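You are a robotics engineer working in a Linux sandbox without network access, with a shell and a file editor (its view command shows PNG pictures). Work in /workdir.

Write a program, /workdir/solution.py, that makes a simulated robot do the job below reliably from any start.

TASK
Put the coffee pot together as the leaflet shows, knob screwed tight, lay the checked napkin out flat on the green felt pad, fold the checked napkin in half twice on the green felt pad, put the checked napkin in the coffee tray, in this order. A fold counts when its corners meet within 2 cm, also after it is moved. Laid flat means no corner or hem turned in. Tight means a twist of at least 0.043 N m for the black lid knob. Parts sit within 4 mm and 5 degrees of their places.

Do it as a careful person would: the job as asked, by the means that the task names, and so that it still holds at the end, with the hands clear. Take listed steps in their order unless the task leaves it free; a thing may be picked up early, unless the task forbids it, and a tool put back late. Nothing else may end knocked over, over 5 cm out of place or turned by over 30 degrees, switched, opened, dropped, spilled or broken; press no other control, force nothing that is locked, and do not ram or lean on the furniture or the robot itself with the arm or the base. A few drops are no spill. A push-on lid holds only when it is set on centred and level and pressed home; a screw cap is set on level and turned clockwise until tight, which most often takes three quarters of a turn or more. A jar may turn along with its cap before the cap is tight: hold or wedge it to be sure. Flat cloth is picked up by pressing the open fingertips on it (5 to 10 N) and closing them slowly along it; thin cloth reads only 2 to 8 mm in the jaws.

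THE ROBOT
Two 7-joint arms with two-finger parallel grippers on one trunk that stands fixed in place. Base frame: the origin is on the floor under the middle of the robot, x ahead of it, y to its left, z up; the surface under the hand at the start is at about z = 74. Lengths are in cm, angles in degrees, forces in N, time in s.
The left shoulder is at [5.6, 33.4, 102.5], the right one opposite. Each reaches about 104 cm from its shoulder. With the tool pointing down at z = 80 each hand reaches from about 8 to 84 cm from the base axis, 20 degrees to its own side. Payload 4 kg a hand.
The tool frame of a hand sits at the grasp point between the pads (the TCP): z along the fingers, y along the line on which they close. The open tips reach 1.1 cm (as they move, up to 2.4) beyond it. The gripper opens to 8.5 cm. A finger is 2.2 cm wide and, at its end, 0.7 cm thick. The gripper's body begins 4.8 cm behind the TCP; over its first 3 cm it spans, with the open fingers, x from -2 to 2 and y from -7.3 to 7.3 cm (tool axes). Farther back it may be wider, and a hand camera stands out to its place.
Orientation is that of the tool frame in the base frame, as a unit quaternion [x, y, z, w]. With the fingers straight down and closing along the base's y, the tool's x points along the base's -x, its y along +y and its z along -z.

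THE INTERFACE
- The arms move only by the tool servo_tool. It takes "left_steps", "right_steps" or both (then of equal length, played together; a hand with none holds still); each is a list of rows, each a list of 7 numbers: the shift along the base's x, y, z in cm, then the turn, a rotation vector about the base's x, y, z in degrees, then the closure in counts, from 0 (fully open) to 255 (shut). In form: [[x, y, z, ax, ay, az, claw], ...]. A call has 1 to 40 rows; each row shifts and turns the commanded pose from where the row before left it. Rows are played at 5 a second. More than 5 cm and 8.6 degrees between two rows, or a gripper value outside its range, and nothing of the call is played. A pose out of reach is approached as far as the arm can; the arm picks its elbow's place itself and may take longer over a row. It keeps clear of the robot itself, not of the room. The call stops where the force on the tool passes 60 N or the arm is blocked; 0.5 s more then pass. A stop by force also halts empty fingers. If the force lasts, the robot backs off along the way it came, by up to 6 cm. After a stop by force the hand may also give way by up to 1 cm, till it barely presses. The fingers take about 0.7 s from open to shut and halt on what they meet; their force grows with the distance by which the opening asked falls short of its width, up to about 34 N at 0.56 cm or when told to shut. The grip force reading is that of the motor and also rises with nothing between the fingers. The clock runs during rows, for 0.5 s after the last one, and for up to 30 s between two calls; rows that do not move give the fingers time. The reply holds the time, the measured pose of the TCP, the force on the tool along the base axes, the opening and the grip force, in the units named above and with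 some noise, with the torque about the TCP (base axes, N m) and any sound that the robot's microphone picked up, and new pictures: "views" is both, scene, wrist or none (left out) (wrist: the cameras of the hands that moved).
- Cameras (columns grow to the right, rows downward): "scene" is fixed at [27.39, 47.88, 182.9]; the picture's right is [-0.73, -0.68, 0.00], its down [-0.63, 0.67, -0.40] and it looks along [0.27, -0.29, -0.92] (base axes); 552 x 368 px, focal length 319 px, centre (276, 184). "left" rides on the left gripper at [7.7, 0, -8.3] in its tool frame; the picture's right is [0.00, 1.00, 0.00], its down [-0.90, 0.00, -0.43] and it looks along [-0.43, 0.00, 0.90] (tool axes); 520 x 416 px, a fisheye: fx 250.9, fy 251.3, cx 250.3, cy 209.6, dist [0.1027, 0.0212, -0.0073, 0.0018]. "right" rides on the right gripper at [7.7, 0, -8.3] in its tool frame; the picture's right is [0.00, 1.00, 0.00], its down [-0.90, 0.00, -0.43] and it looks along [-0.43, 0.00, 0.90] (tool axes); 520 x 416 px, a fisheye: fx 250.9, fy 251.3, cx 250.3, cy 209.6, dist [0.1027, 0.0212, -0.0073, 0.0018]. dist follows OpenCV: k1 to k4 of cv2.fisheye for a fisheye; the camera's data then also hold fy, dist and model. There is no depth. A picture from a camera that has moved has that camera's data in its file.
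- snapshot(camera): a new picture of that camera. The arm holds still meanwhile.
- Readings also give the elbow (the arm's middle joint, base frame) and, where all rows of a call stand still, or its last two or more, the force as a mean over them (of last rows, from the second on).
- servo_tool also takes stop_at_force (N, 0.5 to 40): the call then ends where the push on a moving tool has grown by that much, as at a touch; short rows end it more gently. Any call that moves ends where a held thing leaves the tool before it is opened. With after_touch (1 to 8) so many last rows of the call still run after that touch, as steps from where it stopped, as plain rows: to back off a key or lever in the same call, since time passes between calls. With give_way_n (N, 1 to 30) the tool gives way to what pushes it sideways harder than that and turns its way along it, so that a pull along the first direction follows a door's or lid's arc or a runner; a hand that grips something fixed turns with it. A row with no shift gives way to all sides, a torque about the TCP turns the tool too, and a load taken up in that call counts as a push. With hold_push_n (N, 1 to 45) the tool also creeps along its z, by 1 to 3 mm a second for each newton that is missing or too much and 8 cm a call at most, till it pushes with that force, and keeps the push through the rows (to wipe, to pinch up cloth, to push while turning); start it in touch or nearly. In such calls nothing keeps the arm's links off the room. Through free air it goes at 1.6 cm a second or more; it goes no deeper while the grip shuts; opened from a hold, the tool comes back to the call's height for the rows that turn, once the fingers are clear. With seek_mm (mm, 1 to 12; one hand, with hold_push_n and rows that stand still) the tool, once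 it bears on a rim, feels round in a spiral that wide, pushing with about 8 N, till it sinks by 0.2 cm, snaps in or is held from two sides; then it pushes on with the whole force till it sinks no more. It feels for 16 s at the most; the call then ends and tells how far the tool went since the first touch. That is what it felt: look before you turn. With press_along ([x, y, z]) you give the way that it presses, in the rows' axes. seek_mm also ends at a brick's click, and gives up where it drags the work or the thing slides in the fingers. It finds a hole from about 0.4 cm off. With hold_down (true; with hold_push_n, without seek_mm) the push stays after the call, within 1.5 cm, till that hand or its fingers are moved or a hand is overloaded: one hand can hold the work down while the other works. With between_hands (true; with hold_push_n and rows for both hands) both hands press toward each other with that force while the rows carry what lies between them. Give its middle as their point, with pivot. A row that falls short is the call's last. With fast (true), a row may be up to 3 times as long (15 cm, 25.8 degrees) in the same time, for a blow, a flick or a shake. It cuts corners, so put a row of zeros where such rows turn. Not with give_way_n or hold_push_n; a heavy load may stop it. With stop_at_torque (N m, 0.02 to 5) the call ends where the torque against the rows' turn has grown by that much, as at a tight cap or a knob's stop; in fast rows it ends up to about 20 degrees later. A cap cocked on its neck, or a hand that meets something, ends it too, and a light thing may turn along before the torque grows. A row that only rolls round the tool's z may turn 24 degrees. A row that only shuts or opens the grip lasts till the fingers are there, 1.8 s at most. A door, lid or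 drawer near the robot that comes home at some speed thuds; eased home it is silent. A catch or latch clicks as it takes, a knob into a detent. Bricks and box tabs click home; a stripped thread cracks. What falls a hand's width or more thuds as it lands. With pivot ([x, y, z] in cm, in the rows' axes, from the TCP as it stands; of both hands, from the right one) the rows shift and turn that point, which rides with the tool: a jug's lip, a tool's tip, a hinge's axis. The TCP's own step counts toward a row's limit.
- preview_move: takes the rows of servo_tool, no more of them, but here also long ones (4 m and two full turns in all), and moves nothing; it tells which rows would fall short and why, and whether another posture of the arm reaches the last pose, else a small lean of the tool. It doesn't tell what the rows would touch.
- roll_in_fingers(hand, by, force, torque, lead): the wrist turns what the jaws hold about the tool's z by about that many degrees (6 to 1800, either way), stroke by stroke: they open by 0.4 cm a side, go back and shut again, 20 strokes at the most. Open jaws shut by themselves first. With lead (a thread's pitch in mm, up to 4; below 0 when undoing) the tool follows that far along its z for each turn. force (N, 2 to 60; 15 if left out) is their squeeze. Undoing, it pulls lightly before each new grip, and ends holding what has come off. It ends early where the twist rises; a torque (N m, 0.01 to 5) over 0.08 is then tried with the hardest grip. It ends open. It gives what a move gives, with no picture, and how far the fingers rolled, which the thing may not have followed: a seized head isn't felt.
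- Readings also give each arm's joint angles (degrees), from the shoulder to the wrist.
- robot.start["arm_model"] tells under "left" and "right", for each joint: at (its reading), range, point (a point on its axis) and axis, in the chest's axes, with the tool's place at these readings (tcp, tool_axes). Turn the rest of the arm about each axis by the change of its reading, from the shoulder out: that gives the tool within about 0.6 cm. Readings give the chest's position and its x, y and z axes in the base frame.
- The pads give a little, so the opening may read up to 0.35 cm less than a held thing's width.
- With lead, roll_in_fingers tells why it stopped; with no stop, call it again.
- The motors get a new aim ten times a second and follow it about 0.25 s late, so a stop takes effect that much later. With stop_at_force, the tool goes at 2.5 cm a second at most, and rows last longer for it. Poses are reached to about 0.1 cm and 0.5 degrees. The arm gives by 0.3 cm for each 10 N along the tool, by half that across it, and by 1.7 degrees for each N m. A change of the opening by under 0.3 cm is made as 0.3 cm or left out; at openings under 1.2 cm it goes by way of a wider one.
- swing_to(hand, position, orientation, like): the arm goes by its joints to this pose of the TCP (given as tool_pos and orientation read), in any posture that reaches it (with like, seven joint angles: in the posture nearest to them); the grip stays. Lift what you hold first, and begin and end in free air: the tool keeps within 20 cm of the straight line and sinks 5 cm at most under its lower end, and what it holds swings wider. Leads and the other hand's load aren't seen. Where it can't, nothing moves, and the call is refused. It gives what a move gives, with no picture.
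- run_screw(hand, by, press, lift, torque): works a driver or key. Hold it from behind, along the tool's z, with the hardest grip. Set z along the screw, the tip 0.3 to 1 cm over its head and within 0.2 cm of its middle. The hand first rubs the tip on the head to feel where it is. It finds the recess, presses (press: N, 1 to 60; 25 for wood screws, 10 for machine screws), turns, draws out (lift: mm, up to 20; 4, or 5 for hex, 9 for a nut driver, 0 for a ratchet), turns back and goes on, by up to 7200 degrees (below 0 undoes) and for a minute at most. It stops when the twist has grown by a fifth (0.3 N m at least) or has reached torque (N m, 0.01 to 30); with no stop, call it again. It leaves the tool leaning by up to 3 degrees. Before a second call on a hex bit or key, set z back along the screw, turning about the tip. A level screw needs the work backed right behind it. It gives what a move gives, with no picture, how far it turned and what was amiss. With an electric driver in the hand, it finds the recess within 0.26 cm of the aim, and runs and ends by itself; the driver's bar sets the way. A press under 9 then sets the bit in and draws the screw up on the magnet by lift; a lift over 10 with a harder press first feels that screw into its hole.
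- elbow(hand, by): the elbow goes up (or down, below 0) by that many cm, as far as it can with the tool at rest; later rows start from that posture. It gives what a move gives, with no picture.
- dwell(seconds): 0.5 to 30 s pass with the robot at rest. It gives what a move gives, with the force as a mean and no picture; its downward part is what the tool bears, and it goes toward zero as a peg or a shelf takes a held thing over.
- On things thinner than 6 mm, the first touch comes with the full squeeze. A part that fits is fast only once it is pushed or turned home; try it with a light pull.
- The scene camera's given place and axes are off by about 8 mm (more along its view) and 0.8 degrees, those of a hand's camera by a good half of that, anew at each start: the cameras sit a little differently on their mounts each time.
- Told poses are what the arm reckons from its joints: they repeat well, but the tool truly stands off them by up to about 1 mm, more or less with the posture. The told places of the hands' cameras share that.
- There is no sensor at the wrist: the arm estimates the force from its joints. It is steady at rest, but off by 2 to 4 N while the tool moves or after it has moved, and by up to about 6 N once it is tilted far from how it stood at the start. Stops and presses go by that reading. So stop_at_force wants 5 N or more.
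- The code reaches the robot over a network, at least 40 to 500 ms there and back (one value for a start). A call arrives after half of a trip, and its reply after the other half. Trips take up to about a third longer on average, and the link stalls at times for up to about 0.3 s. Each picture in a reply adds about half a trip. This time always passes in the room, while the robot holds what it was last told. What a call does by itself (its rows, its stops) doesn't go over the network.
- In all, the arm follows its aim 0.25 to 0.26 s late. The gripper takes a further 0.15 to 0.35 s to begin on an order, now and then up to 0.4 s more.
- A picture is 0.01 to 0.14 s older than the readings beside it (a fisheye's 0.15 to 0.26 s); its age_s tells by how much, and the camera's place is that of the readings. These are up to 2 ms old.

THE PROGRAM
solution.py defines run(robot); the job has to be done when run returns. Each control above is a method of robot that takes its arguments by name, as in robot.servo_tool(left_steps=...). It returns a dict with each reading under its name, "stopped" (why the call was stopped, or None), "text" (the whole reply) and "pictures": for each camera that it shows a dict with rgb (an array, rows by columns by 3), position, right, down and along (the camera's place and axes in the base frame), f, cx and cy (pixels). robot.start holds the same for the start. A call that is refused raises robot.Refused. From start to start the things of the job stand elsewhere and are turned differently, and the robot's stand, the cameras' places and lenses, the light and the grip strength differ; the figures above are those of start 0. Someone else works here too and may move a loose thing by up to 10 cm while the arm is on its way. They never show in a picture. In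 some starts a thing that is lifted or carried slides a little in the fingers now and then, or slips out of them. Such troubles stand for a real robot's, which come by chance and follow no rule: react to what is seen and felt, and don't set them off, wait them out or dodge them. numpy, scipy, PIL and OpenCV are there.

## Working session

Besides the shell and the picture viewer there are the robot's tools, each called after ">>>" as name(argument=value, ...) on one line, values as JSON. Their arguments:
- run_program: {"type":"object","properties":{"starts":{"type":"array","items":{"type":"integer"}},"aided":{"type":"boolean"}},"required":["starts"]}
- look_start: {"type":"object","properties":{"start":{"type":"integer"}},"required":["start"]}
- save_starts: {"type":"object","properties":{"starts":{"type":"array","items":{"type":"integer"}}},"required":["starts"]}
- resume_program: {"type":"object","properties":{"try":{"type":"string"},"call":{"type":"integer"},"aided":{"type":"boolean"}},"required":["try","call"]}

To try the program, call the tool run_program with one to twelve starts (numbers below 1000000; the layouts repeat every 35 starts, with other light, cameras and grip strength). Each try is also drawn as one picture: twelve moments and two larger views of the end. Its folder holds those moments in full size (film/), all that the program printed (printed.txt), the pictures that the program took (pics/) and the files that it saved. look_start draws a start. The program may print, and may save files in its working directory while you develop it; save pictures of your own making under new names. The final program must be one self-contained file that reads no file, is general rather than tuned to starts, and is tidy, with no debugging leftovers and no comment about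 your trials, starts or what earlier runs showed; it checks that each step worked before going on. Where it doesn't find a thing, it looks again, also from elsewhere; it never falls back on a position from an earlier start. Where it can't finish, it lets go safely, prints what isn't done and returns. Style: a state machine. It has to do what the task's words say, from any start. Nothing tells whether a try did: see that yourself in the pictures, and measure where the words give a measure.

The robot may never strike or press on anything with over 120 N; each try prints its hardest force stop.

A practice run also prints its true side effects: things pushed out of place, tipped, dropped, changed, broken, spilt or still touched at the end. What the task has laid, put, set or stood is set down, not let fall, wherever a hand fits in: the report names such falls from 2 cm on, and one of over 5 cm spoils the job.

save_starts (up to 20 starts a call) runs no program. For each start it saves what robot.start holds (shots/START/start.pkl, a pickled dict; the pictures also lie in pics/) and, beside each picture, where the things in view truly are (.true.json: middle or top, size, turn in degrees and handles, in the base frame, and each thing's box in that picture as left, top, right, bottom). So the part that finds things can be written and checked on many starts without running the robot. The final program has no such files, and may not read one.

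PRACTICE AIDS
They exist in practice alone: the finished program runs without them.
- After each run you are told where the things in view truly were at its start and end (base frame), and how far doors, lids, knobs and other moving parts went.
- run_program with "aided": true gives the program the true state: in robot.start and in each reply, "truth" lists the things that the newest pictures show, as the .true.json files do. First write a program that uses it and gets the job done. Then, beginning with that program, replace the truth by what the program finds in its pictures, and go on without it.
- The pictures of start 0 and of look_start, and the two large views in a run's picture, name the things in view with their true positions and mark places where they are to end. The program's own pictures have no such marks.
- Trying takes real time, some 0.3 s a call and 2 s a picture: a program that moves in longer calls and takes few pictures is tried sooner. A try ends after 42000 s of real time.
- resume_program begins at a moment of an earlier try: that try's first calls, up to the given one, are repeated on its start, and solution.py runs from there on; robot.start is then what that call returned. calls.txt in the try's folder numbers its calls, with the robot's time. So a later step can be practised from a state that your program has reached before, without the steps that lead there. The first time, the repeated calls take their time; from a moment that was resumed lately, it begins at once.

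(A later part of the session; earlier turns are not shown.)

```bash
cd /workdir; cat src/n_cloth.py
```

```text
# ---------------------------------------------------------------- handling the napkin

# A pinch of cloth: the middle between the fingertips, the bearing along which they close, their opening, the roll
# that sets the finger behind that bearing a little lower, and how far the wrist is to turn afterward.
Nip = namedtuple("Nip", "place across gap roll rotation", defaults=(0.0, 0.0))


def fingertips_at(point, axes, gap):
    """The goal that has the middle between the fingertips over the point, and their edges at its height."""
    return Goal(point - tip_length(gap) * axes[:, 2] + np.abs(axes[2, :2]) @ [1.1, 0.5] * UP, axes, gap)


def holds_cloth(arm):
    return arm.asked_gap == SHUT and 0.05 < arm.gap < 1.5


class ClothWork(Machine):
    """The moves that the machines which handle the napkin share."""

    def __init__(self, rig):
        super().__init__(rig)
        self.pad = rig.room.pad
        self.lookouts = itertools.cycle([self.pad.centre, self.room.tray.centre, *self.pad.place([(-5, -32), (-8, 20)])])

    def ease(self, arm, goal):
        """How well a goal suits the arm; below zero it is out of reach or too near something."""
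        camera = (goal.pos + WRIST_AND_CAMERA @ goal.axes.T)[:, 2].min() - PAD_TOP
        return min(arm.slack(goal), self.room.clearance(arm.outline(goal)) - 1.0, camera - 1.0, 2.0)

    def holding_goal(self, arm, tips, yaw, lean=(0, 0)):
        """The goal with the fingertips there that suits the arm, and leans as nearly as it can by lean."""
        changes = [np.zeros(2)] + [tilt * heading(way) for tilt in (12, 24, 36, 48) for way in range(0, 360, 45)]
        goals = [(norm(change), fingertips_at(tips, attitude(yaw, lean + change), SHUT)) for change in changes]
        return max(goals, key=lambda option: self.ease(arm, option[1]) - option[0] / 30)[1]

    def hover(self, goals):
        for arm in sorted(goals, key=lambda arm: norm(arm.pos[:2] - self.pad.centre)):
            self.rig.travel(arm, arm.within_reach(goals[arm]._replace(pos=goals[arm].pos + 6 * UP)))

    def check_hold(self, arms):
        if not all(map(holds_cloth, arms)):
            raise Trouble("the fingers do not hold the cloth")

    def bear(self, paths, **options):
        """Carries the cloth along {arm: goals}. Cloth that settles in the jaws stops the robot, so it sets out again."""
        for _ in range(4):
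            stopped = self.rig.move(paths, **options)
            if not stopped:
                return
            if max(norm(arm.force) for arm in paths) > 12:
                break
            paths = {arm: path[int(np.argmin([norm(goal.pos - arm.pos) for goal in path])):] for arm, path in paths.items()}
            paths = {arm: path[-min(map(len, paths.values())):] for arm, path in paths.items()}
        raise Trouble(stopped)

    def release(self, arms):
        """Opens the fingers, with the lower one staying where it is, and draws them back."""
        paths = {}
        for arm in arms:
            opened = arm.pos + 1.3 * arm.axes[2, 1] * arm.axes[:, 1]
            clear = opened - 4.5 * arm.axes[:, 2]
            paths[arm] = [arm.within_reach(Goal(pos, arm.axes, 2.8)) for pos in [opened] * 4 + [clear, clear + 3 * UP]]
        self.bear(paths, step=1.0)

    def shove(self, poses, touches, gap=SHUT, yaw=0):
        """Slides the cloth through the poses (x, y, yaw), pressing lightly at {arm: place on the cloth}."""
        frames = [Rectangle(pose[:2], pose[2], None) for ends in itertools.pairwise(poses) for pose in np.linspace(*ends, 4)]
        paths = {arm: [fingertips_at(at(frame.place(touch), PAD_TOP + 0.25), attitude(frame.yaw + yaw), gap) for frame in frames]
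                 for arm, touch in touches.items()}
        self.hover({arm: path[0] for arm, path in paths.items()})
        self.rig.move({arm: [Goal(path[0].pos + UP), path[0]] for arm, path in paths.items()})
        self.rig.move({arm: [path[0]] * 2 + path for arm, path in paths.items()}, step=1.0, hold_push_n=4)
        self.rig.move({arm: [Goal(arm.pos + 5 * UP)] for arm in paths})

    def view_napkin(self):
        self.park(self.rig.left)
        lean = np.interp(self.room.napkin[0], [64, 88], [8, 30])
        return self.rig.look(self.rig.right, viewpoint(at(self.room.napkin - [4, 0], PAD_TOP), 42, 0, (lean, 0)))

    def look_at_cloth(self):
        """Looks where the napkin is expected, and from there on until all of it is in the picture."""
        for _ in range(4):
            view = self.view_napkin()
            try:
                cloth = Cloth(view, self.room.napkin, self.room)
            except Trouble:
                self.room.napkin = next(self.lookouts)
                continue
            astray, self.room.napkin = norm(cloth.centre - self.room.napkin), cloth.centre
            if astray < (15 if cloth.whole else 4):
                return cloth
        raise Trouble("the napkin is not in sight")

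    def abandon(self):
        """Sets down whatever cloth is still held before it lets go."""
        holders = [arm for arm in self.rig.arms if holds_cloth(arm) and arm.pos[2] > PAD_TOP + 8]
        for height in range(5, 25, 3) if holders else ():
            onto_table = max(self.pad.centre[0] - 8 - min(arm.pos[0] for arm in holders), 0)
            goals = {arm: arm.goal._replace(pos=at(arm.pos[:2] + [onto_table, 0], PAD_TOP + height)) for arm in holders}
            if all(self.ease(arm, goal) > 0 for arm, goal in goals.items()):
                self.rig.move({arm: [goal] for arm, goal in goals.items()}, step=2)
                break
        super().abandon()

    def recover(self):
        self.abandon()
        for arm in self.rig.arms:
            self.park(arm)
        return self.begin


class Spreading(ClothWork):
    """Lifts the napkin by ever better points and lays it out again, until it lies flat on the pad."""

    patience = 36

    def __init__(self, rig):
        super().__init__(rig)
        self.cloth = self.shape = self.plan = None
        self.misses = self.strokes = 0
        self.areas = []
        self.chance = np.random.default_rng(0)

    def nip_at(self, tip):
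        """A pinch of the very tip, with one finger beside the cloth; after a miss, askew or with both fingers on it."""
        inside, skew, gap, roll = ((1.6, 0, 4.6, 2.5), (1.5, 25, 5, 2), (1.5, -25, 5, 2), (4, 45, 4, 0))[self.misses % 4]
        return Nip(tip.place + inside * heading(tip.inward + skew * (roll > 0)), tip.inward + skew, gap, roll)

    def worth(self, one, other):
        """How good two tips are to lift the napkin by: best are the two ends of one hem."""
        span = other.place - one.place
        beside = np.mean((self.cloth.cells - one.place) @ heading(bearing(span) + 90) > 0)
        beside = min(beside, 1 - beside)
        if not 17 < norm(span) < 38 or beside > 0.3:
            return -np.inf
        corners = np.clip((np.array([one.likeness, other.likeness]) - 0.3) / 0.45, 0, 1)
        one_hem = corners.min() * (abs(one.stripes - other.stripes) == 1)
        return (corners.sum() + 0.5 * one_hem - 1.5 * beside + min(norm(span), 30) / 30 + 0.3 * abs(unit(span)[1])
                - (one.place[0] + other.place[0]) / 400 + 0.2 * max(self.misses - 1, 0) * self.chance.normal())

    def pinch_options(self, arm, nip):
        """(merit, goal) for each way in which the arm can make the nip."""
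        ground = min(self.room.ground(nip.place + out * heading(nip.across)) for out in (-2.5, 2.5))
        for yaw, tilt in itertools.product((nip.across - 90, nip.across + 90), range(-36, 37, 12)):
            lean = tilt * heading(nip.across - 90) + nip.roll * heading(nip.across)
            goal = fingertips_at(at(nip.place, ground + 0.05), attitude(yaw, lean), nip.gap)
            ease = min(arm.slack(goal._replace(pos=goal.pos + 3 * UP)), self.ease(arm, goal))
            wound = abs(arm.unwound(yaw, nip.place) + nip.rotation + 15 * arm.side)
            if ease > 0:
                yield ease - abs(tilt) / 6 - max(wound - 100, 0) / 15, goal

    def plan_pinch(self, nips):
        """The easiest {arm: goal} for the pinches {arm: nip}; None if there is none."""
        plans = []
        for choice in itertools.product(*(self.pinch_options(arm, nip) for arm, nip in nips.items())):
            merits, goals = zip(*choice)
            plans.append((sum(merits), dict(zip(nips, goals))))
        return next((goals for _, goals in sorted(plans, key=lambda plan: -plan[0]) if room_between(goals) > 1), None)

    def plan_lay(self, one, other):
        """The pinches of two tips, and how far each hand then turns for the napkin to trail toward the robot."""
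        for left, right in sorted(((one, other), (other, one)), key=lambda pair: -pair[0].place[1]):
            swing = wrap(90 - bearing(left.place - right.place))
            turned_over = (self.cloth.centre - right.place) @ heading(-swing) > 0
            nips = {self.rig.left: self.nip_at(left), self.rig.right: self.nip_at(right)}
            rotations = {arm: swing - turned_over * np.clip(2 * wrap(nip.across + swing), -80, 80) for arm, nip in nips.items()}
            nips = {arm: nip._replace(rotation=rotations[arm]) for arm, nip in nips.items()}
            if abs(swing) < 115 and (goals := self.plan_pinch(nips)):
                note("plan", swing, turned_over)
                return goals, rotations
        return None

    def pinch(self, goals):
        """Presses the open fingertips on the cloth at {arm: goal}, shuts them slowly and lifts a little."""
        self.misses += 1
        self.hover(goals)
        self.rig.move({arm: [goal._replace(pos=goal.pos + UP), goal] for arm, goal in goals.items()})
        for share in (0.35, 0.0):
            rows = {arm: [[0.0, 0.0, -0.001 * bool(k), 0.0, 0.0, 0.0, counts(np.interp(k, [0, 5], [arm.gap, share * goal.gap]))]
                          for k in range(8)] for arm, goal in goals.items()}
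            self.rig.play(rows, hold_push_n=7)
        self.bear({arm: [Goal(goal.pos + 3 * UP)] for arm, goal in goals.items()}, step=1.5)
        note("pinched", [arm.gap for arm in goals], "variant", self.misses - 1)
        self.check_hold(goals)

    # The states.

    def begin(self):
        return self.assess

    def assess(self):
        self.cloth = cloth = self.look_at_cloth()
        self.shape = shape = cloth.quadrangle()
        note("CLOTH area", cloth.area, "open", TRUTH.get("checked napkin", {}).get("lies_open"), shape.hems, shape.missing, shape.waviness, TRUTH.get("checked napkin", {}).get("own_corners"))
        if np.abs(shape.hems - SIDE).max() < 1.5 and shape.waviness < 1.6 and shape.missing.max() < 3.5:
            if self.pad.beyond(shape.corners).max() > -1.3 or abs(shape.yaw) > 5:
                return self.square_up
            if shape.missing.max() < (0.9 if self.strokes else CURLED) and shape.waviness < 1.0:
                return None
            if shape.missing.max() >= CURLED and self.strokes < 2:
                return self.smooth
        self.strokes = 0
        self.areas.append(cloth.area)
        stuck = len(self.areas) > 3 and max(self.areas[-3:]) < min(self.areas[-4] + 40, 0.7 * SIDE ** 2)
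        if cloth.area > 0.31 * SIDE ** 2 and not stuck:
            pairs = [(self.worth(*pair), pair) for pair in itertools.combinations(cloth.tips(), 2)]
            for worth, pair in sorted(pairs, key=lambda option: -option[0]):
                self.plan = np.isfinite(worth) and self.plan_lay(*pair)
                if self.plan:
                    note("PAIR", min(t.likeness for t in pair) > .55, *pair)
                    return self.lay_by_two
        self.areas.clear()
        return self.lay_by_one

    def lay_by_one(self):
        """Hangs the napkin from one tip, which undoes its tangles, and draws it out along the pad."""
        arm, middle = self.rig.right, self.cloth.centre
        tips = sorted(self.cloth.tips(), key=lambda tip: -max(tip.likeness, 0.5) + (self.misses > 1) * self.chance.normal())
        nips = [self.nip_at(tip)._replace(rotation=wrap(-90 - tip.inward, 180)) for tip in tips]
        for nip in nips + [Nip(middle, bearing(arm.outward(middle)) + 90, 6)]:
            if goals := self.plan_pinch({arm: nip}):
                break
        else:
            raise Trouble("no part of the napkin is within reach")
        note("ONE", Tip(nip.place - 1.6 * heading(nip.across), float(nip.across), 0.0, 0))
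        self.pinch(goals)
        yaw = yaw_and_lean(arm.axes)[0] + nip.rotation
        end = at(self.pad.centre + [-3, 14], PAD_TOP + 1)
        way = [at(nip.place, PAD_TOP + 36), end + [0, -45, 46], end + [0, -22, 23], end]
        self.bear({arm: [self.holding_goal(arm, point, yaw) for point in way[:2]]}, rest=3)
        self.check_hold([arm])
        self.bear({arm: [self.holding_goal(arm, point, yaw) for point in way[2:]]}, step=3.5)
        self.release([arm])
        self.misses = 0
        self.room.napkin = end[:2] + [0, -18]
        return self.assess

    def lay_by_two(self):
        """Hangs the napkin from two tips, pulls it taut, and draws it onto the pad over the table's edge."""
        def abreast(*stations):
            return {arm: [self.holding_goal(arm, at(self.pad.centre + [x, arm.side * width / 2 - 0.7], PAD_TOP + z), yaws[arm])
                          for x, z in stations] for arm in goals}

        rig, (goals, rotations) = self.rig, self.plan
        self.pinch(goals)
        self.room.napkin = self.pad.centre
        yaws = {arm: arm.unwound(yaw_and_lean(arm.axes)[0], arm.pos) for arm in goals}
        middle = (rig.left.pos + rig.right.pos) / 2
        width = max(norm(rig.left.fingertips - rig.right.fingertips) - 2, 17)
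        self.bear({arm: [arm.within_reach(Goal(at(0.95 * arm.pos + 0.05 * middle, PAD_TOP + 14), arm.axes))] for arm in goals})
        self.check_hold(goals)
        yaws = {arm: np.clip(yaw + rotations[arm] + 15 * arm.side, -135, 135) - 15 * arm.side for arm, yaw in yaws.items()}
        self.bear(abreast((-8, 37)), rest=2)
        self.check_hold(goals)
        rig.move({rig.right: [Goal(rig.right.pos + [0, width - 42, 0])]}, step=0.4, stop_at_force=7)
        width = norm(rig.left.fingertips - rig.right.fingertips) - 0.6
        note("STRETCH", width + 0.6, rig.left.force, rig.right.force)
        self.check_hold(goals)
        self.bear(abreast((TABLE_EDGE - 4, 36), (TABLE_EDGE - 4, 19)), step=3, rest=3)
        self.bear(abreast((TABLE_EDGE + 14, 7), (13.5, 1)), step=2.5)
        self.release(goals)
        self.misses = 0
        return self.assess

    def square_up(self):
        """Presses lightly with both hands, and so slides the napkin straight and to the middle of the pad."""
        self.shove([[*self.shape.centre, self.shape.yaw], [*self.pad.place([-1, -1.5]), self.pad.yaw]],
                   {arm: [0, 10 * arm.side] for arm in self.rig.arms})
        self.room.napkin = self.pad.centre
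        return self.assess

    def smooth(self):
        """Strokes the curled corners out toward their tips, just high enough not to drag the cloth."""
        for arm, ends in ((self.rig.left, (2, 3)), (self.rig.right, (0, 1))):
            for corner in (self.shape.corners[k] for k in ends if self.shape.missing[k] >= CURLED):
                self.park(self.rig.other(arm))
                inward = unit(self.shape.centre - corner)
                goal = self.holding_goal(arm, at(corner, PAD_TOP), wrap(bearing(inward) + 90, 180))
                path = [goal._replace(pos=goal.pos + at(inside * inward, height))
                        for inside, height in ((7, 1.5), (7, 0.35), (3, 0.35), (0, 0.25), (-1.5, 0.25), (-1.5, 3))]
                self.hover({arm: path[1]})
                self.rig.move({arm: path}, step=1.2)
        self.strokes += 1
        return self.assess
```

```bash
cd /workdir; cat src/a_geom.py src/b_view.py src/c_arm.py
```

```text
"""Puts the coffee pot together, then spreads, folds and stows the checked napkin.

Lengths are in cm, angles in degrees, forces in N, all in the robot's base frame.
The file runs from the ground up: geometry, cameras, arms, perception, and last the
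state machine that does the job.
"""
import contextlib
import itertools
from collections import Counter, namedtuple

import cv2
import numpy as np
from scipy import ndimage
from scipy.optimize import least_squares
from scipy.spatial.transform import Rotation

TABLE = 74.0
PAD_TOP = TABLE + 0.4
TABLE_EDGE = -22.0  # from the middle of the pad
UP = np.array([0.0, 0.0, 1.0])


# ---------------------------------------------------------------- geometry

def norm(v):
    return np.linalg.norm(v, axis=-1)


def unit(v):
    v = np.asarray(v, float)
    return v / (norm(v)[..., None] + 1e-12)


def heading(angle):
    """Unit vector(s) in the plane."""
    return np.stack([np.cos(np.radians(angle)), np.sin(np.radians(angle))], -1)


def bearing(v):
    v = np.asarray(v, float)
    return np.degrees(np.arctan2(v[..., 1], v[..., 0]))


def wrap(angle, period=360.0):
    return (angle + period / 2) % period - period / 2


def at(xy, z):
    """The point(s) over xy at height z."""
    xy = np.asarray(xy, float)[..., :2]
    return np.concatenate([xy, np.broadcast_to(z, xy.shape[:-1])[..., None]], -1)


def turn(rotvec):
    return Rotation.from_rotvec(rotvec, degrees=True).as_matrix()


def rotvec_of(matrix):
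    return Rotation.from_matrix(matrix).as_rotvec(degrees=True)


def attitude(yaw, lean=(0.0, 0.0)):
    """Tool axes with the camera toward yaw and the fingers swung from straight down by lean."""
    return turn([lean[1], -lean[0], 0.0]) @ turn(UP * yaw) @ np.diag([1.0, -1.0, -1.0])


def yaw_and_lean(axes):
    """Inverse of attitude."""
    lean = unit(axes[:2, 2]) * np.degrees(np.arccos(np.clip(-axes[2, 2], -1, 1)))
    return float(bearing(turn([-lean[1], lean[0], 0.0]) @ axes[:, 0])), lean


# ---------------------------------------------------------------- the hand and its camera

OPEN, SHUT = 8.53, 0.0
CAMERA_AT = np.array([7.7, 0.0, -8.3])

Goal = namedtuple("Goal", "pos axes gap", defaults=(None, None, None))


def tip_length(gap):
    """How far the fingertips reach beyond the TCP: they swing on links of 5.7 cm."""
    return 2.4 - 5.715 + np.sqrt(5.715 ** 2 - (gap / 2 - 0.62) ** 2)


def box_points(xs, ys, zs, count=3):
    return np.array(list(itertools.product(*(np.linspace(*span, count) for span in (xs, ys, zs)))))


def gripper_solids(gap, count=3):
    """Convex pieces of the gripper as points in the tool frame: body, fingertips, fingers and links."""
    half, tip = gap / 2, tip_length(gap)
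    solids = [box_points((-3.2, 3.2), (-4.0, 4.0), (-12.0, -7.0), count)]
    for side in ([1, 1, 1], [1, -1, 1]):
        knuckle = box_points((-1.5, 1.5), (half, half + 3.0), (tip - 5.8, tip - 4.2), count)
        solids += [side * box_points((-1.1, 1.1), (half, half + 0.8), (tip - 4.0, tip), count),
                   side * np.r_[box_points((-1.1, 1.1), (half, half + 1.4), (tip - 2.5, tip - 1.5), count), knuckle],
                   side * np.r_[box_points((-2.0, 2.0), (0.6, 6.8), (-9.5, -8.0), count), knuckle]]
    return solids


class View:
    """A picture from a hand's fisheye camera, with the correction of that camera's mount."""

    def __init__(self, picture, arm):
        self.rgb = np.ascontiguousarray(picture["rgb"], np.uint8)
        self.focal = np.array([picture["f"], picture["fy"]])
        self.middle = np.array([picture["cx"], picture["cy"]]) - 0.5
        self.lens = np.r_[np.array(picture["dist"])[::-1], 1.0]
        u, _, v = np.linalg.svd(np.c_[picture["right"], picture["down"], picture["along"]])
        self.told = np.array(picture["position"], float), u @ v
        self.tool = Goal(arm.pos, arm.axes, arm.gap)
        self.remount(arm.mount)
        self.mask_hand(4 if arm.mount.any() else 20)

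    def remount(self, mount):
        """mount: shift (cm) and turn (degrees) of the camera from its told place, in its own axes."""
        origin, axes = self.told
        self.origin, self.axes = origin + axes @ mount[:3], axes @ turn(mount[3:])

    def mask_hand(self, margin):
        """Marks the pixels that show the room and not the camera's own gripper."""
        self.free = np.zeros(self.rgb.shape[:2], np.uint8)
        cv2.circle(self.free, tuple(map(int, self.middle)), int(1.17 * self.focal[0]), 1, -1)
        for solid in gripper_solids(self.tool.gap, 4):
            hull = cv2.convexHull(self.project(self.tool.pos + solid @ self.tool.axes.T).astype(np.int32))
            cv2.fillConvexPoly(self.free, hull, 0)
            cv2.polylines(self.free, [hull], True, 0, 2 * margin)

    def project(self, points):
        local = (np.asarray(points, float) - self.origin) @ self.axes
        off_axis = norm(local[..., :2]) + 1e-9
        angle = np.minimum(np.arctan2(off_axis, local[..., 2]), 1.5)
        radius = angle * np.polyval(self.lens, angle ** 2)
        return local[..., :2] * (radius / off_axis)[..., None] * self.focal + self.middle

    def rays(self, pixels):
        flat = (np.asarray(pixels, float) - self.middle) / self.focal
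        angles = np.linspace(0, 1.5, 1500)
        angle = np.interp(norm(flat), angles * np.polyval(self.lens, angles ** 2), angles)
        return np.concatenate([unit(flat) * np.sin(angle)[..., None], np.cos(angle)[..., None]], -1) @ self.axes.T

    def on_plane(self, pixels, z):
        rays = self.rays(pixels)
        return self.origin + rays * ((z - self.origin[2]) / rays[..., 2])[..., None]

    def colours(self, points):
        """The colours at a two-dimensional array of points, and which of them are in sight."""
        pixels = self.project(points).astype(np.float32)
        rgb = cv2.remap(self.rgb.astype(np.float32), pixels, None, cv2.INTER_LINEAR, borderMode=cv2.BORDER_REPLICATE)
        return rgb, cv2.remap(self.free, pixels, None, cv2.INTER_NEAREST) > 0


class Chart:
    """A square raster over the table: rows run along x, columns along y."""

    def __init__(self, centre, half, cell):
        self.cell = cell
        self.corner = np.asarray(centre, float)[:2] - half
        self.xy = self.place(np.moveaxis(np.indices((int(2 * half / cell) + 1,) * 2), 0, -1))

    def place(self, index):
        return self.corner + np.asarray(index) * self.cell

    def read(self, layer, xy):
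        """A layer's values at the given places; zero beyond the chart."""
        index = (np.asarray(xy)[..., :2] - self.corner) / self.cell
        values = ndimage.map_coordinates(np.asarray(layer, np.float32), index.reshape(-1, 2).T, order=1)
        return values.reshape(index.shape[:-1])

    def blur(self, layer, sigma):
        return cv2.GaussianBlur(np.asarray(layer, np.float32), (0, 0), sigma / self.cell)

    def depth(self, mask):
        """How far inside the mask each cell lies."""
        return self.cell * cv2.distanceTransform(mask.astype(np.uint8), cv2.DIST_L2, 5)

    def peak(self, layer):
        index = np.unravel_index(np.argmax(layer), layer.shape)
        return self.place(index), float(layer[index])


def lightness(rgb):
    return np.log(rgb.mean(-1) + 15)


def blueness(rgb):
    return (rgb[..., 2] - rgb[..., 0]) / (rgb[..., 2] + rgb[..., 0] + 30)


def greenness(rgb):
    return (rgb[..., 1] - np.maximum(rgb[..., 0], rgb[..., 2] * 0.9)) / (rgb[..., 1] + 20)


def redness(rgb):
    return (rgb[..., 0] + rgb[..., 2] - 2 * rgb[..., 1]) / (rgb.sum(-1) + 45)


def yellowness(rgb):
    return (rgb[..., 1] - rgb[..., 2]) / (rgb[..., 1] + rgb[..., 2] + 30)


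def largest(mask):
    labels, count = ndimage.label(mask)
    return labels == 1 + np.argmax(np.bincount(labels.ravel(), minlength=2)[1:]) if count else mask


def falling_edges(view, points, outward, reach, feature, least):
    """Pixels where the feature drops most along short lines through the points, and which lines have one."""
    offsets = np.linspace(-reach, reach, 41)
    rgb, seen = view.colours(points[:, None] + offsets[:, None] * outward[:, None])
    pixel = norm(points.mean(0) - view.origin) / view.focal[0]
    sigma = max(0.8 * pixel / (offsets[1] - offsets[0]), 0.7)
    drop = -2.5 * sigma * ndimage.gaussian_filter1d(feature(rgb), sigma, axis=1, order=1, mode="nearest")
    best = np.argmax(drop[:, 1:-1], 1) + 1
    before, top, after = (drop[np.arange(len(best)), best + k] for k in (-1, 0, 1))
    fine = best + np.clip(0.5 * (after - before) / np.maximum(2 * top - before - after, 1e-9), -1, 1)
    found = seen.all(1) & (top > least) & (top >= before) & (top >= after)
    return view.project(points + np.interp(fine, range(41), offsets)[:, None] * outward), found


# ---------------------------------------------------------------- arms

WRIST_AND_CAMERA = np.concatenate([box_points((5.0, 10.3), (-2.5, 2.5), (-13.0, -7.0)),
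                                   box_points((4.0, 8.0), (-4.5, 4.5), (-22.0, -15.0))]
                                  + [at(4.6 * heading(np.arange(0, 360, 45)), z) for z in range(-35, -10, 4)])


class Trouble(Exception):
    """A step did not go as planned."""


class Spoilt(Exception):
    """The napkin is in disorder, and has to be laid out anew."""


def counts(gap):
    return float(np.clip(255 * (1 - gap / OPEN), 0, 255))


class Arm:
    """One arm's latest readings, and what it can reach."""

    def __init__(self, name, start):
        self.name = name
        self.side = 1 if name == "left" else -1
        model = start["arm_model"][name]
        joints = np.array(model["point"], float)
        self.shoulder = np.array(start["chest position"]) + at(joints[0], joints[1][2])
        self.upper, self.fore = norm(joints[3] - joints[1]), norm(joints[5] - joints[3])
        self.hand = norm(np.array(model["tcp"]) - joints[5])
        self.mount = np.zeros(6)
        self.read(start)
        self.asked_gap = self.gap if start[name + "_grip_force"] < 5 else SHUT

    def read(self, reply):
        self.pos = np.array(reply[self.name + "_tool_pos"], float)
        self.axes = Rotation.from_quat(reply[self.name + "_orientation"]).as_matrix()
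        self.force = np.array(reply[self.name + "_contact_force"], float)
        self.torque = np.array(reply[self.name + "_torque"], float)
        self.gap = reply[self.name + "_finger_gap"]
        self.joints = np.array(reply[self.name + "_joint angles"], float)

    @property
    def goal(self):
        return Goal(self.pos, self.axes, self.asked_gap)

    @property
    def fingertips(self):
        return self.pos + tip_length(self.gap) * self.axes[:, 2]

    def outward(self, point):
        return unit(np.asarray(point)[:2] - self.shoulder[:2])

    def unwound(self, yaw, pos, lean=(0.0, 0.0)):
        """The same yaw, within the half turn that the wrist has on either side."""
        axes = attitude(0.0, lean)
        elbow, wrist = self.forearm(Goal(at(pos, pos[2] if len(pos) > 2 else TABLE), axes))
        middle = -bearing((wrist - elbow) @ axes)
        return middle + wrap(yaw - middle)

    def forearm(self, goal):
        """Where elbow and wrist are at the goal, with the elbow up."""
        wrist = goal.pos - self.hand * goal.axes[:, 2]
        span = wrist - self.shoulder
        along = (norm(span) ** 2 + self.upper ** 2 - self.fore ** 2) / (2 * norm(span))
        lift = np.cross(unit(span), unit(np.cross(UP, span)))
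        return self.shoulder + along * unit(span) + np.sqrt(max(self.upper ** 2 - along ** 2, 0)) * lift, wrist

    def posture(self, goal):
        """The joint angles at the goal, with the elbow up."""
        elbow, wrist = self.forearm(goal)
        upper, fore, tool = unit(elbow - self.shoulder), unit(wrist - elbow), goal.axes[:, 2]
        out = at(self.outward(wrist), 0)
        left = np.cross(UP, out)
        pitches = [bearing([link[2], link @ out]) % 360 for link in (upper, fore)]
        twists = -self.side * np.array([bearing(out), -bearing([tool @ np.cross(left, fore), tool @ left]), bearing(fore @ goal.axes)])
        return [twists[0], wrap(pitches[0]), 0, wrap(pitches[1] - pitches[0]), twists[1], np.degrees(np.arccos(tool @ fore)), twists[2]]

    def slack(self, goal):
        """Margin to the arm's nearest limit; 3 degrees count as 1 cm."""
        elbow, wrist = self.forearm(goal)
        span = wrist - self.shoulder
        forearm = unit(wrist - elbow) @ goal.axes
        bend, roll = np.degrees(np.arccos(np.clip(forearm[2], -1, 1))), abs(bearing(forearm))
        return min(self.upper + self.fore - 0.5 - norm(span), norm(span) - 25, norm(span[:2]) - 18,
                   (113 - bend) / 3, (bend - 12) / 3, (165 - roll) / 3)

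    def outline(self, goal, load=None):
        """Points on forearm and hand at the goal, and on the load, which is given in the tool frame."""
        local = np.concatenate(gripper_solids(goal.gap) + [WRIST_AND_CAMERA] + ([] if load is None else [load]))
        forearm = np.linspace(*self.forearm(goal), 7)[:, None] + 4.5 * np.r_[np.eye(3), -np.eye(3)]
        return np.r_[goal.pos + local @ goal.axes.T, forearm.reshape(-1, 3)]

    def within_reach(self, goal):
        """The goal, drawn in toward the shoulder if the arm is too short for it."""
        span = goal.pos - self.hand * goal.axes[:, 2] - self.shoulder
        level = np.sqrt(max((self.upper + self.fore - 1.0) ** 2 - span[2] ** 2, 0))
        return goal._replace(pos=goal.pos - at(unit(span[:2]), 0) * max(norm(span[:2]) - level, 0))


def goals_between(arm, start, goal, count):
    """Even steps from one full goal to another, turning the way that the wrist allows."""
    ends = []
    for end in (start, goal):
        yaw, lean = yaw_and_lean(end.axes)
        ends.append(np.r_[end.pos, arm.unwound(yaw, end.pos, lean), lean, end.gap])
    return [Goal(step[:3], attitude(step[3], step[4:6]), step[6]) for step in np.linspace(*ends, count + 1)]


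def rows_between(arm, start, goal, count):
    return [[*map(float, then.pos - now.pos), *map(float, rotvec_of(then.axes @ now.axes.T)), counts(then.gap)]
            for now, then in itertools.pairwise(goals_between(arm, start, goal, count))]


def room_between(goals):
    """The room between the two arms at {arm: goal}, beyond what the robot keeps between its links."""
    if len(goals) < 2:
        return np.inf
    hands = [arm.outline(goal)[::2] for arm, goal in goals.items()]
    links = [np.concatenate([np.linspace(*ends, 12) for ends in itertools.pairwise(
        [arm.shoulder, *arm.forearm(goal), goal.pos - 14 * goal.axes[:, 2]])]) for arm, goal in goals.items()]
    return min(norm(hands[0][:, None] - hands[1]).min() - 2.3, norm(links[0][:, None] - links[1]).min() - 15)


class Room:
    """Where things were last seen. The hands must keep clear of posts (upright cylinders), the leaflet and the tray's walls."""

    def __init__(self):
        self.pad = self.tray = self.napkin = None
        self.posts = {}

    def ground(self, xy):
        return PAD_TOP if self.pad.beyond(xy) < 0 else TRAY_FLOOR if self.tray.beyond(xy) < 0 else TABLE

    def clearance(self, points, ignore=()):
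        least = 10.0
        for name, posts in self.posts.items():
            for xy, radius, top in () if name in ignore else posts:
                aside, above = norm(points[:, :2] - xy[:2]) - radius, points[:, 2] - top
                least = min(least, np.maximum(aside, above).min())
        if self.pad is not None:
            x, y, z = (points - at(self.pad.centre, TABLE)).T
            least = min(least, np.max([25 + 0.35 * z - x, np.abs(y - 18) - 30, z - 27], 0).min())
        if self.tray is not None and "tray" not in ignore:
            least = min(least, np.maximum(np.abs(self.tray.beyond(points) + 0.3) - 0.3, points[:, 2] - TRAY_RIM).min())
        return least


class Rig:
    """The robot's controls, in terms of goals in the base frame."""

    def __init__(self, robot):
        self.robot = robot
        self.room = Room()
        self.left, self.right = self.arms = Arm("left", robot.start), Arm("right", robot.start)

    def other(self, arm):
        return self.right if arm is self.left else self.left

    def call(self, control, **arguments):
        reply = getattr(self.robot, control)(**arguments)
        for arm in self.arms:
            arm.read(reply)
        return reply

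    def play(self, rows, **options):
        """Plays {arm: rows}; returns why the robot stopped early, or None."""
        for first in range(0, len(next(iter(rows.values()))), 40):
            batch = {arm: own[first:first + 40] for arm, own in rows.items()}
            reply = self.call("servo_tool", **{arm.name + "_steps": own for arm, own in batch.items()}, **options)
            for arm, own in batch.items():
                arm.asked_gap = OPEN * (1 - own[-1][6] / 255)
            if reply["stopped"]:
                return reply["stopped"]
        return None

    def move(self, paths, step=4.5, rest=0, **options):
        """Leads each arm of {arm: goals} through its goals, in step; what a goal leaves out stays."""
        now = {arm: arm.goal for arm in paths}
        rows = {arm: [] for arm in paths}
        for goals in zip(*paths.values()):
            then = {arm: Goal(*(old if new is None else new for old, new in zip(now[arm], goal)))
                    for arm, goal in zip(paths, goals)}
            trial = np.concatenate([rows_between(arm, now[arm], then[arm], 4) for arm in paths])
            count = int(4 * max(norm(trial[:, :3]).max() / step, norm(trial[:, 3:6]).max() / min(3 * step, 8))) + 1
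            for arm in paths:
                rows[arm] += rows_between(arm, now[arm], then[arm], count)
            now = then
        for arm in paths:
            rows[arm] += [[0.0] * 6 + [counts(now[arm].gap)]] * rest
        stopped = self.play(rows, **options)
        if not stopped and any(norm(arm.pos - now[arm].pos) > 1.0 for arm in paths):
            return "the move fell short"
        return stopped

    def go(self, paths, **options):
        """A move that has to arrive."""
        stopped = self.move(paths, **options)
        if stopped:
            raise Trouble(stopped)

    def settle(self, arm, goal, step=1.0):
        """Ends exactly at the goal: after a push, the first move is off by what the arm gave."""
        for _ in range(3):
            self.move({arm: [goal]}, step=step, rest=1)
            if norm(arm.pos - goal.pos) < 0.12:
                break

    def route(self, arm, goal, load=None, ignore=()):
        """Goals that lead up, across and down to the goal, as low as what stands between allows."""
        def margin(here):
            return min(self.room.clearance(arm.outline(here, load), ignore), arm.slack(here) + 2, 2.0)

        def worst(start, end):
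            return min(map(margin, goals_between(arm, start, end, 5 + int(norm(end.pos - start.pos) / 3))))

        start = arm.goal
        if margin(goal) > 0.3 and arm.slack(goal) > -0.6:
            for height in min(start.pos[2], goal.pos[2]) + np.arange(0, 40, 3.0):
                first, second = (arm.within_reach(end._replace(pos=at(end.pos, max(end.pos[2], height))))
                                 for end in (start, goal))
                if (worst(first, second) > max(min(margin(start), margin(goal)) - 0.3, 0.3)
                        and worst(start, first) > min(margin(start) - 0.3, 0.5) and worst(second, goal) > 0.3):
                    return [first, second, goal]
        raise Trouble("no clear way for the %s hand" % arm.name)

    def travel(self, arm, goal, load=None, ignore=(), step=4.5):
        self.go({arm: self.route(arm, goal, load, ignore)}, step=step, rest=2)

    def look(self, arm, goal):
        self.travel(arm, arm.within_reach(goal))
        return self.picture(arm)

    def grip(self, arm, gap):
        return self.play({arm: [[0.0] * 6 + [counts(gap)]]})

    def swing(self, arm, goal):
        """Goes by the joints to the goal, with the elbow up."""
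        self.call("swing_to", hand=arm.name, position=[float(c) for c in goal.pos],
                  orientation=[float(c) for c in Rotation.from_matrix(goal.axes).as_quat()],
                  like=[float(angle) for angle in arm.posture(goal)])

    def picture(self, arm):
        return View(self.robot.snapshot(camera=arm.name)["pictures"][arm.name], arm)


def viewpoint(target, distance, yaw=0.0, lean=None):
    """A goal that shows the target in the middle of the part of the picture that the fingers leave free."""
    axes = attitude(yaw, 14 * heading(yaw) if lean is None else lean)
    sight = np.array([-np.sin(np.radians(14)), 0.0, np.cos(np.radians(14))])
    return Goal(target - axes @ (CAMERA_AT + distance * sight), axes, OPEN)
```

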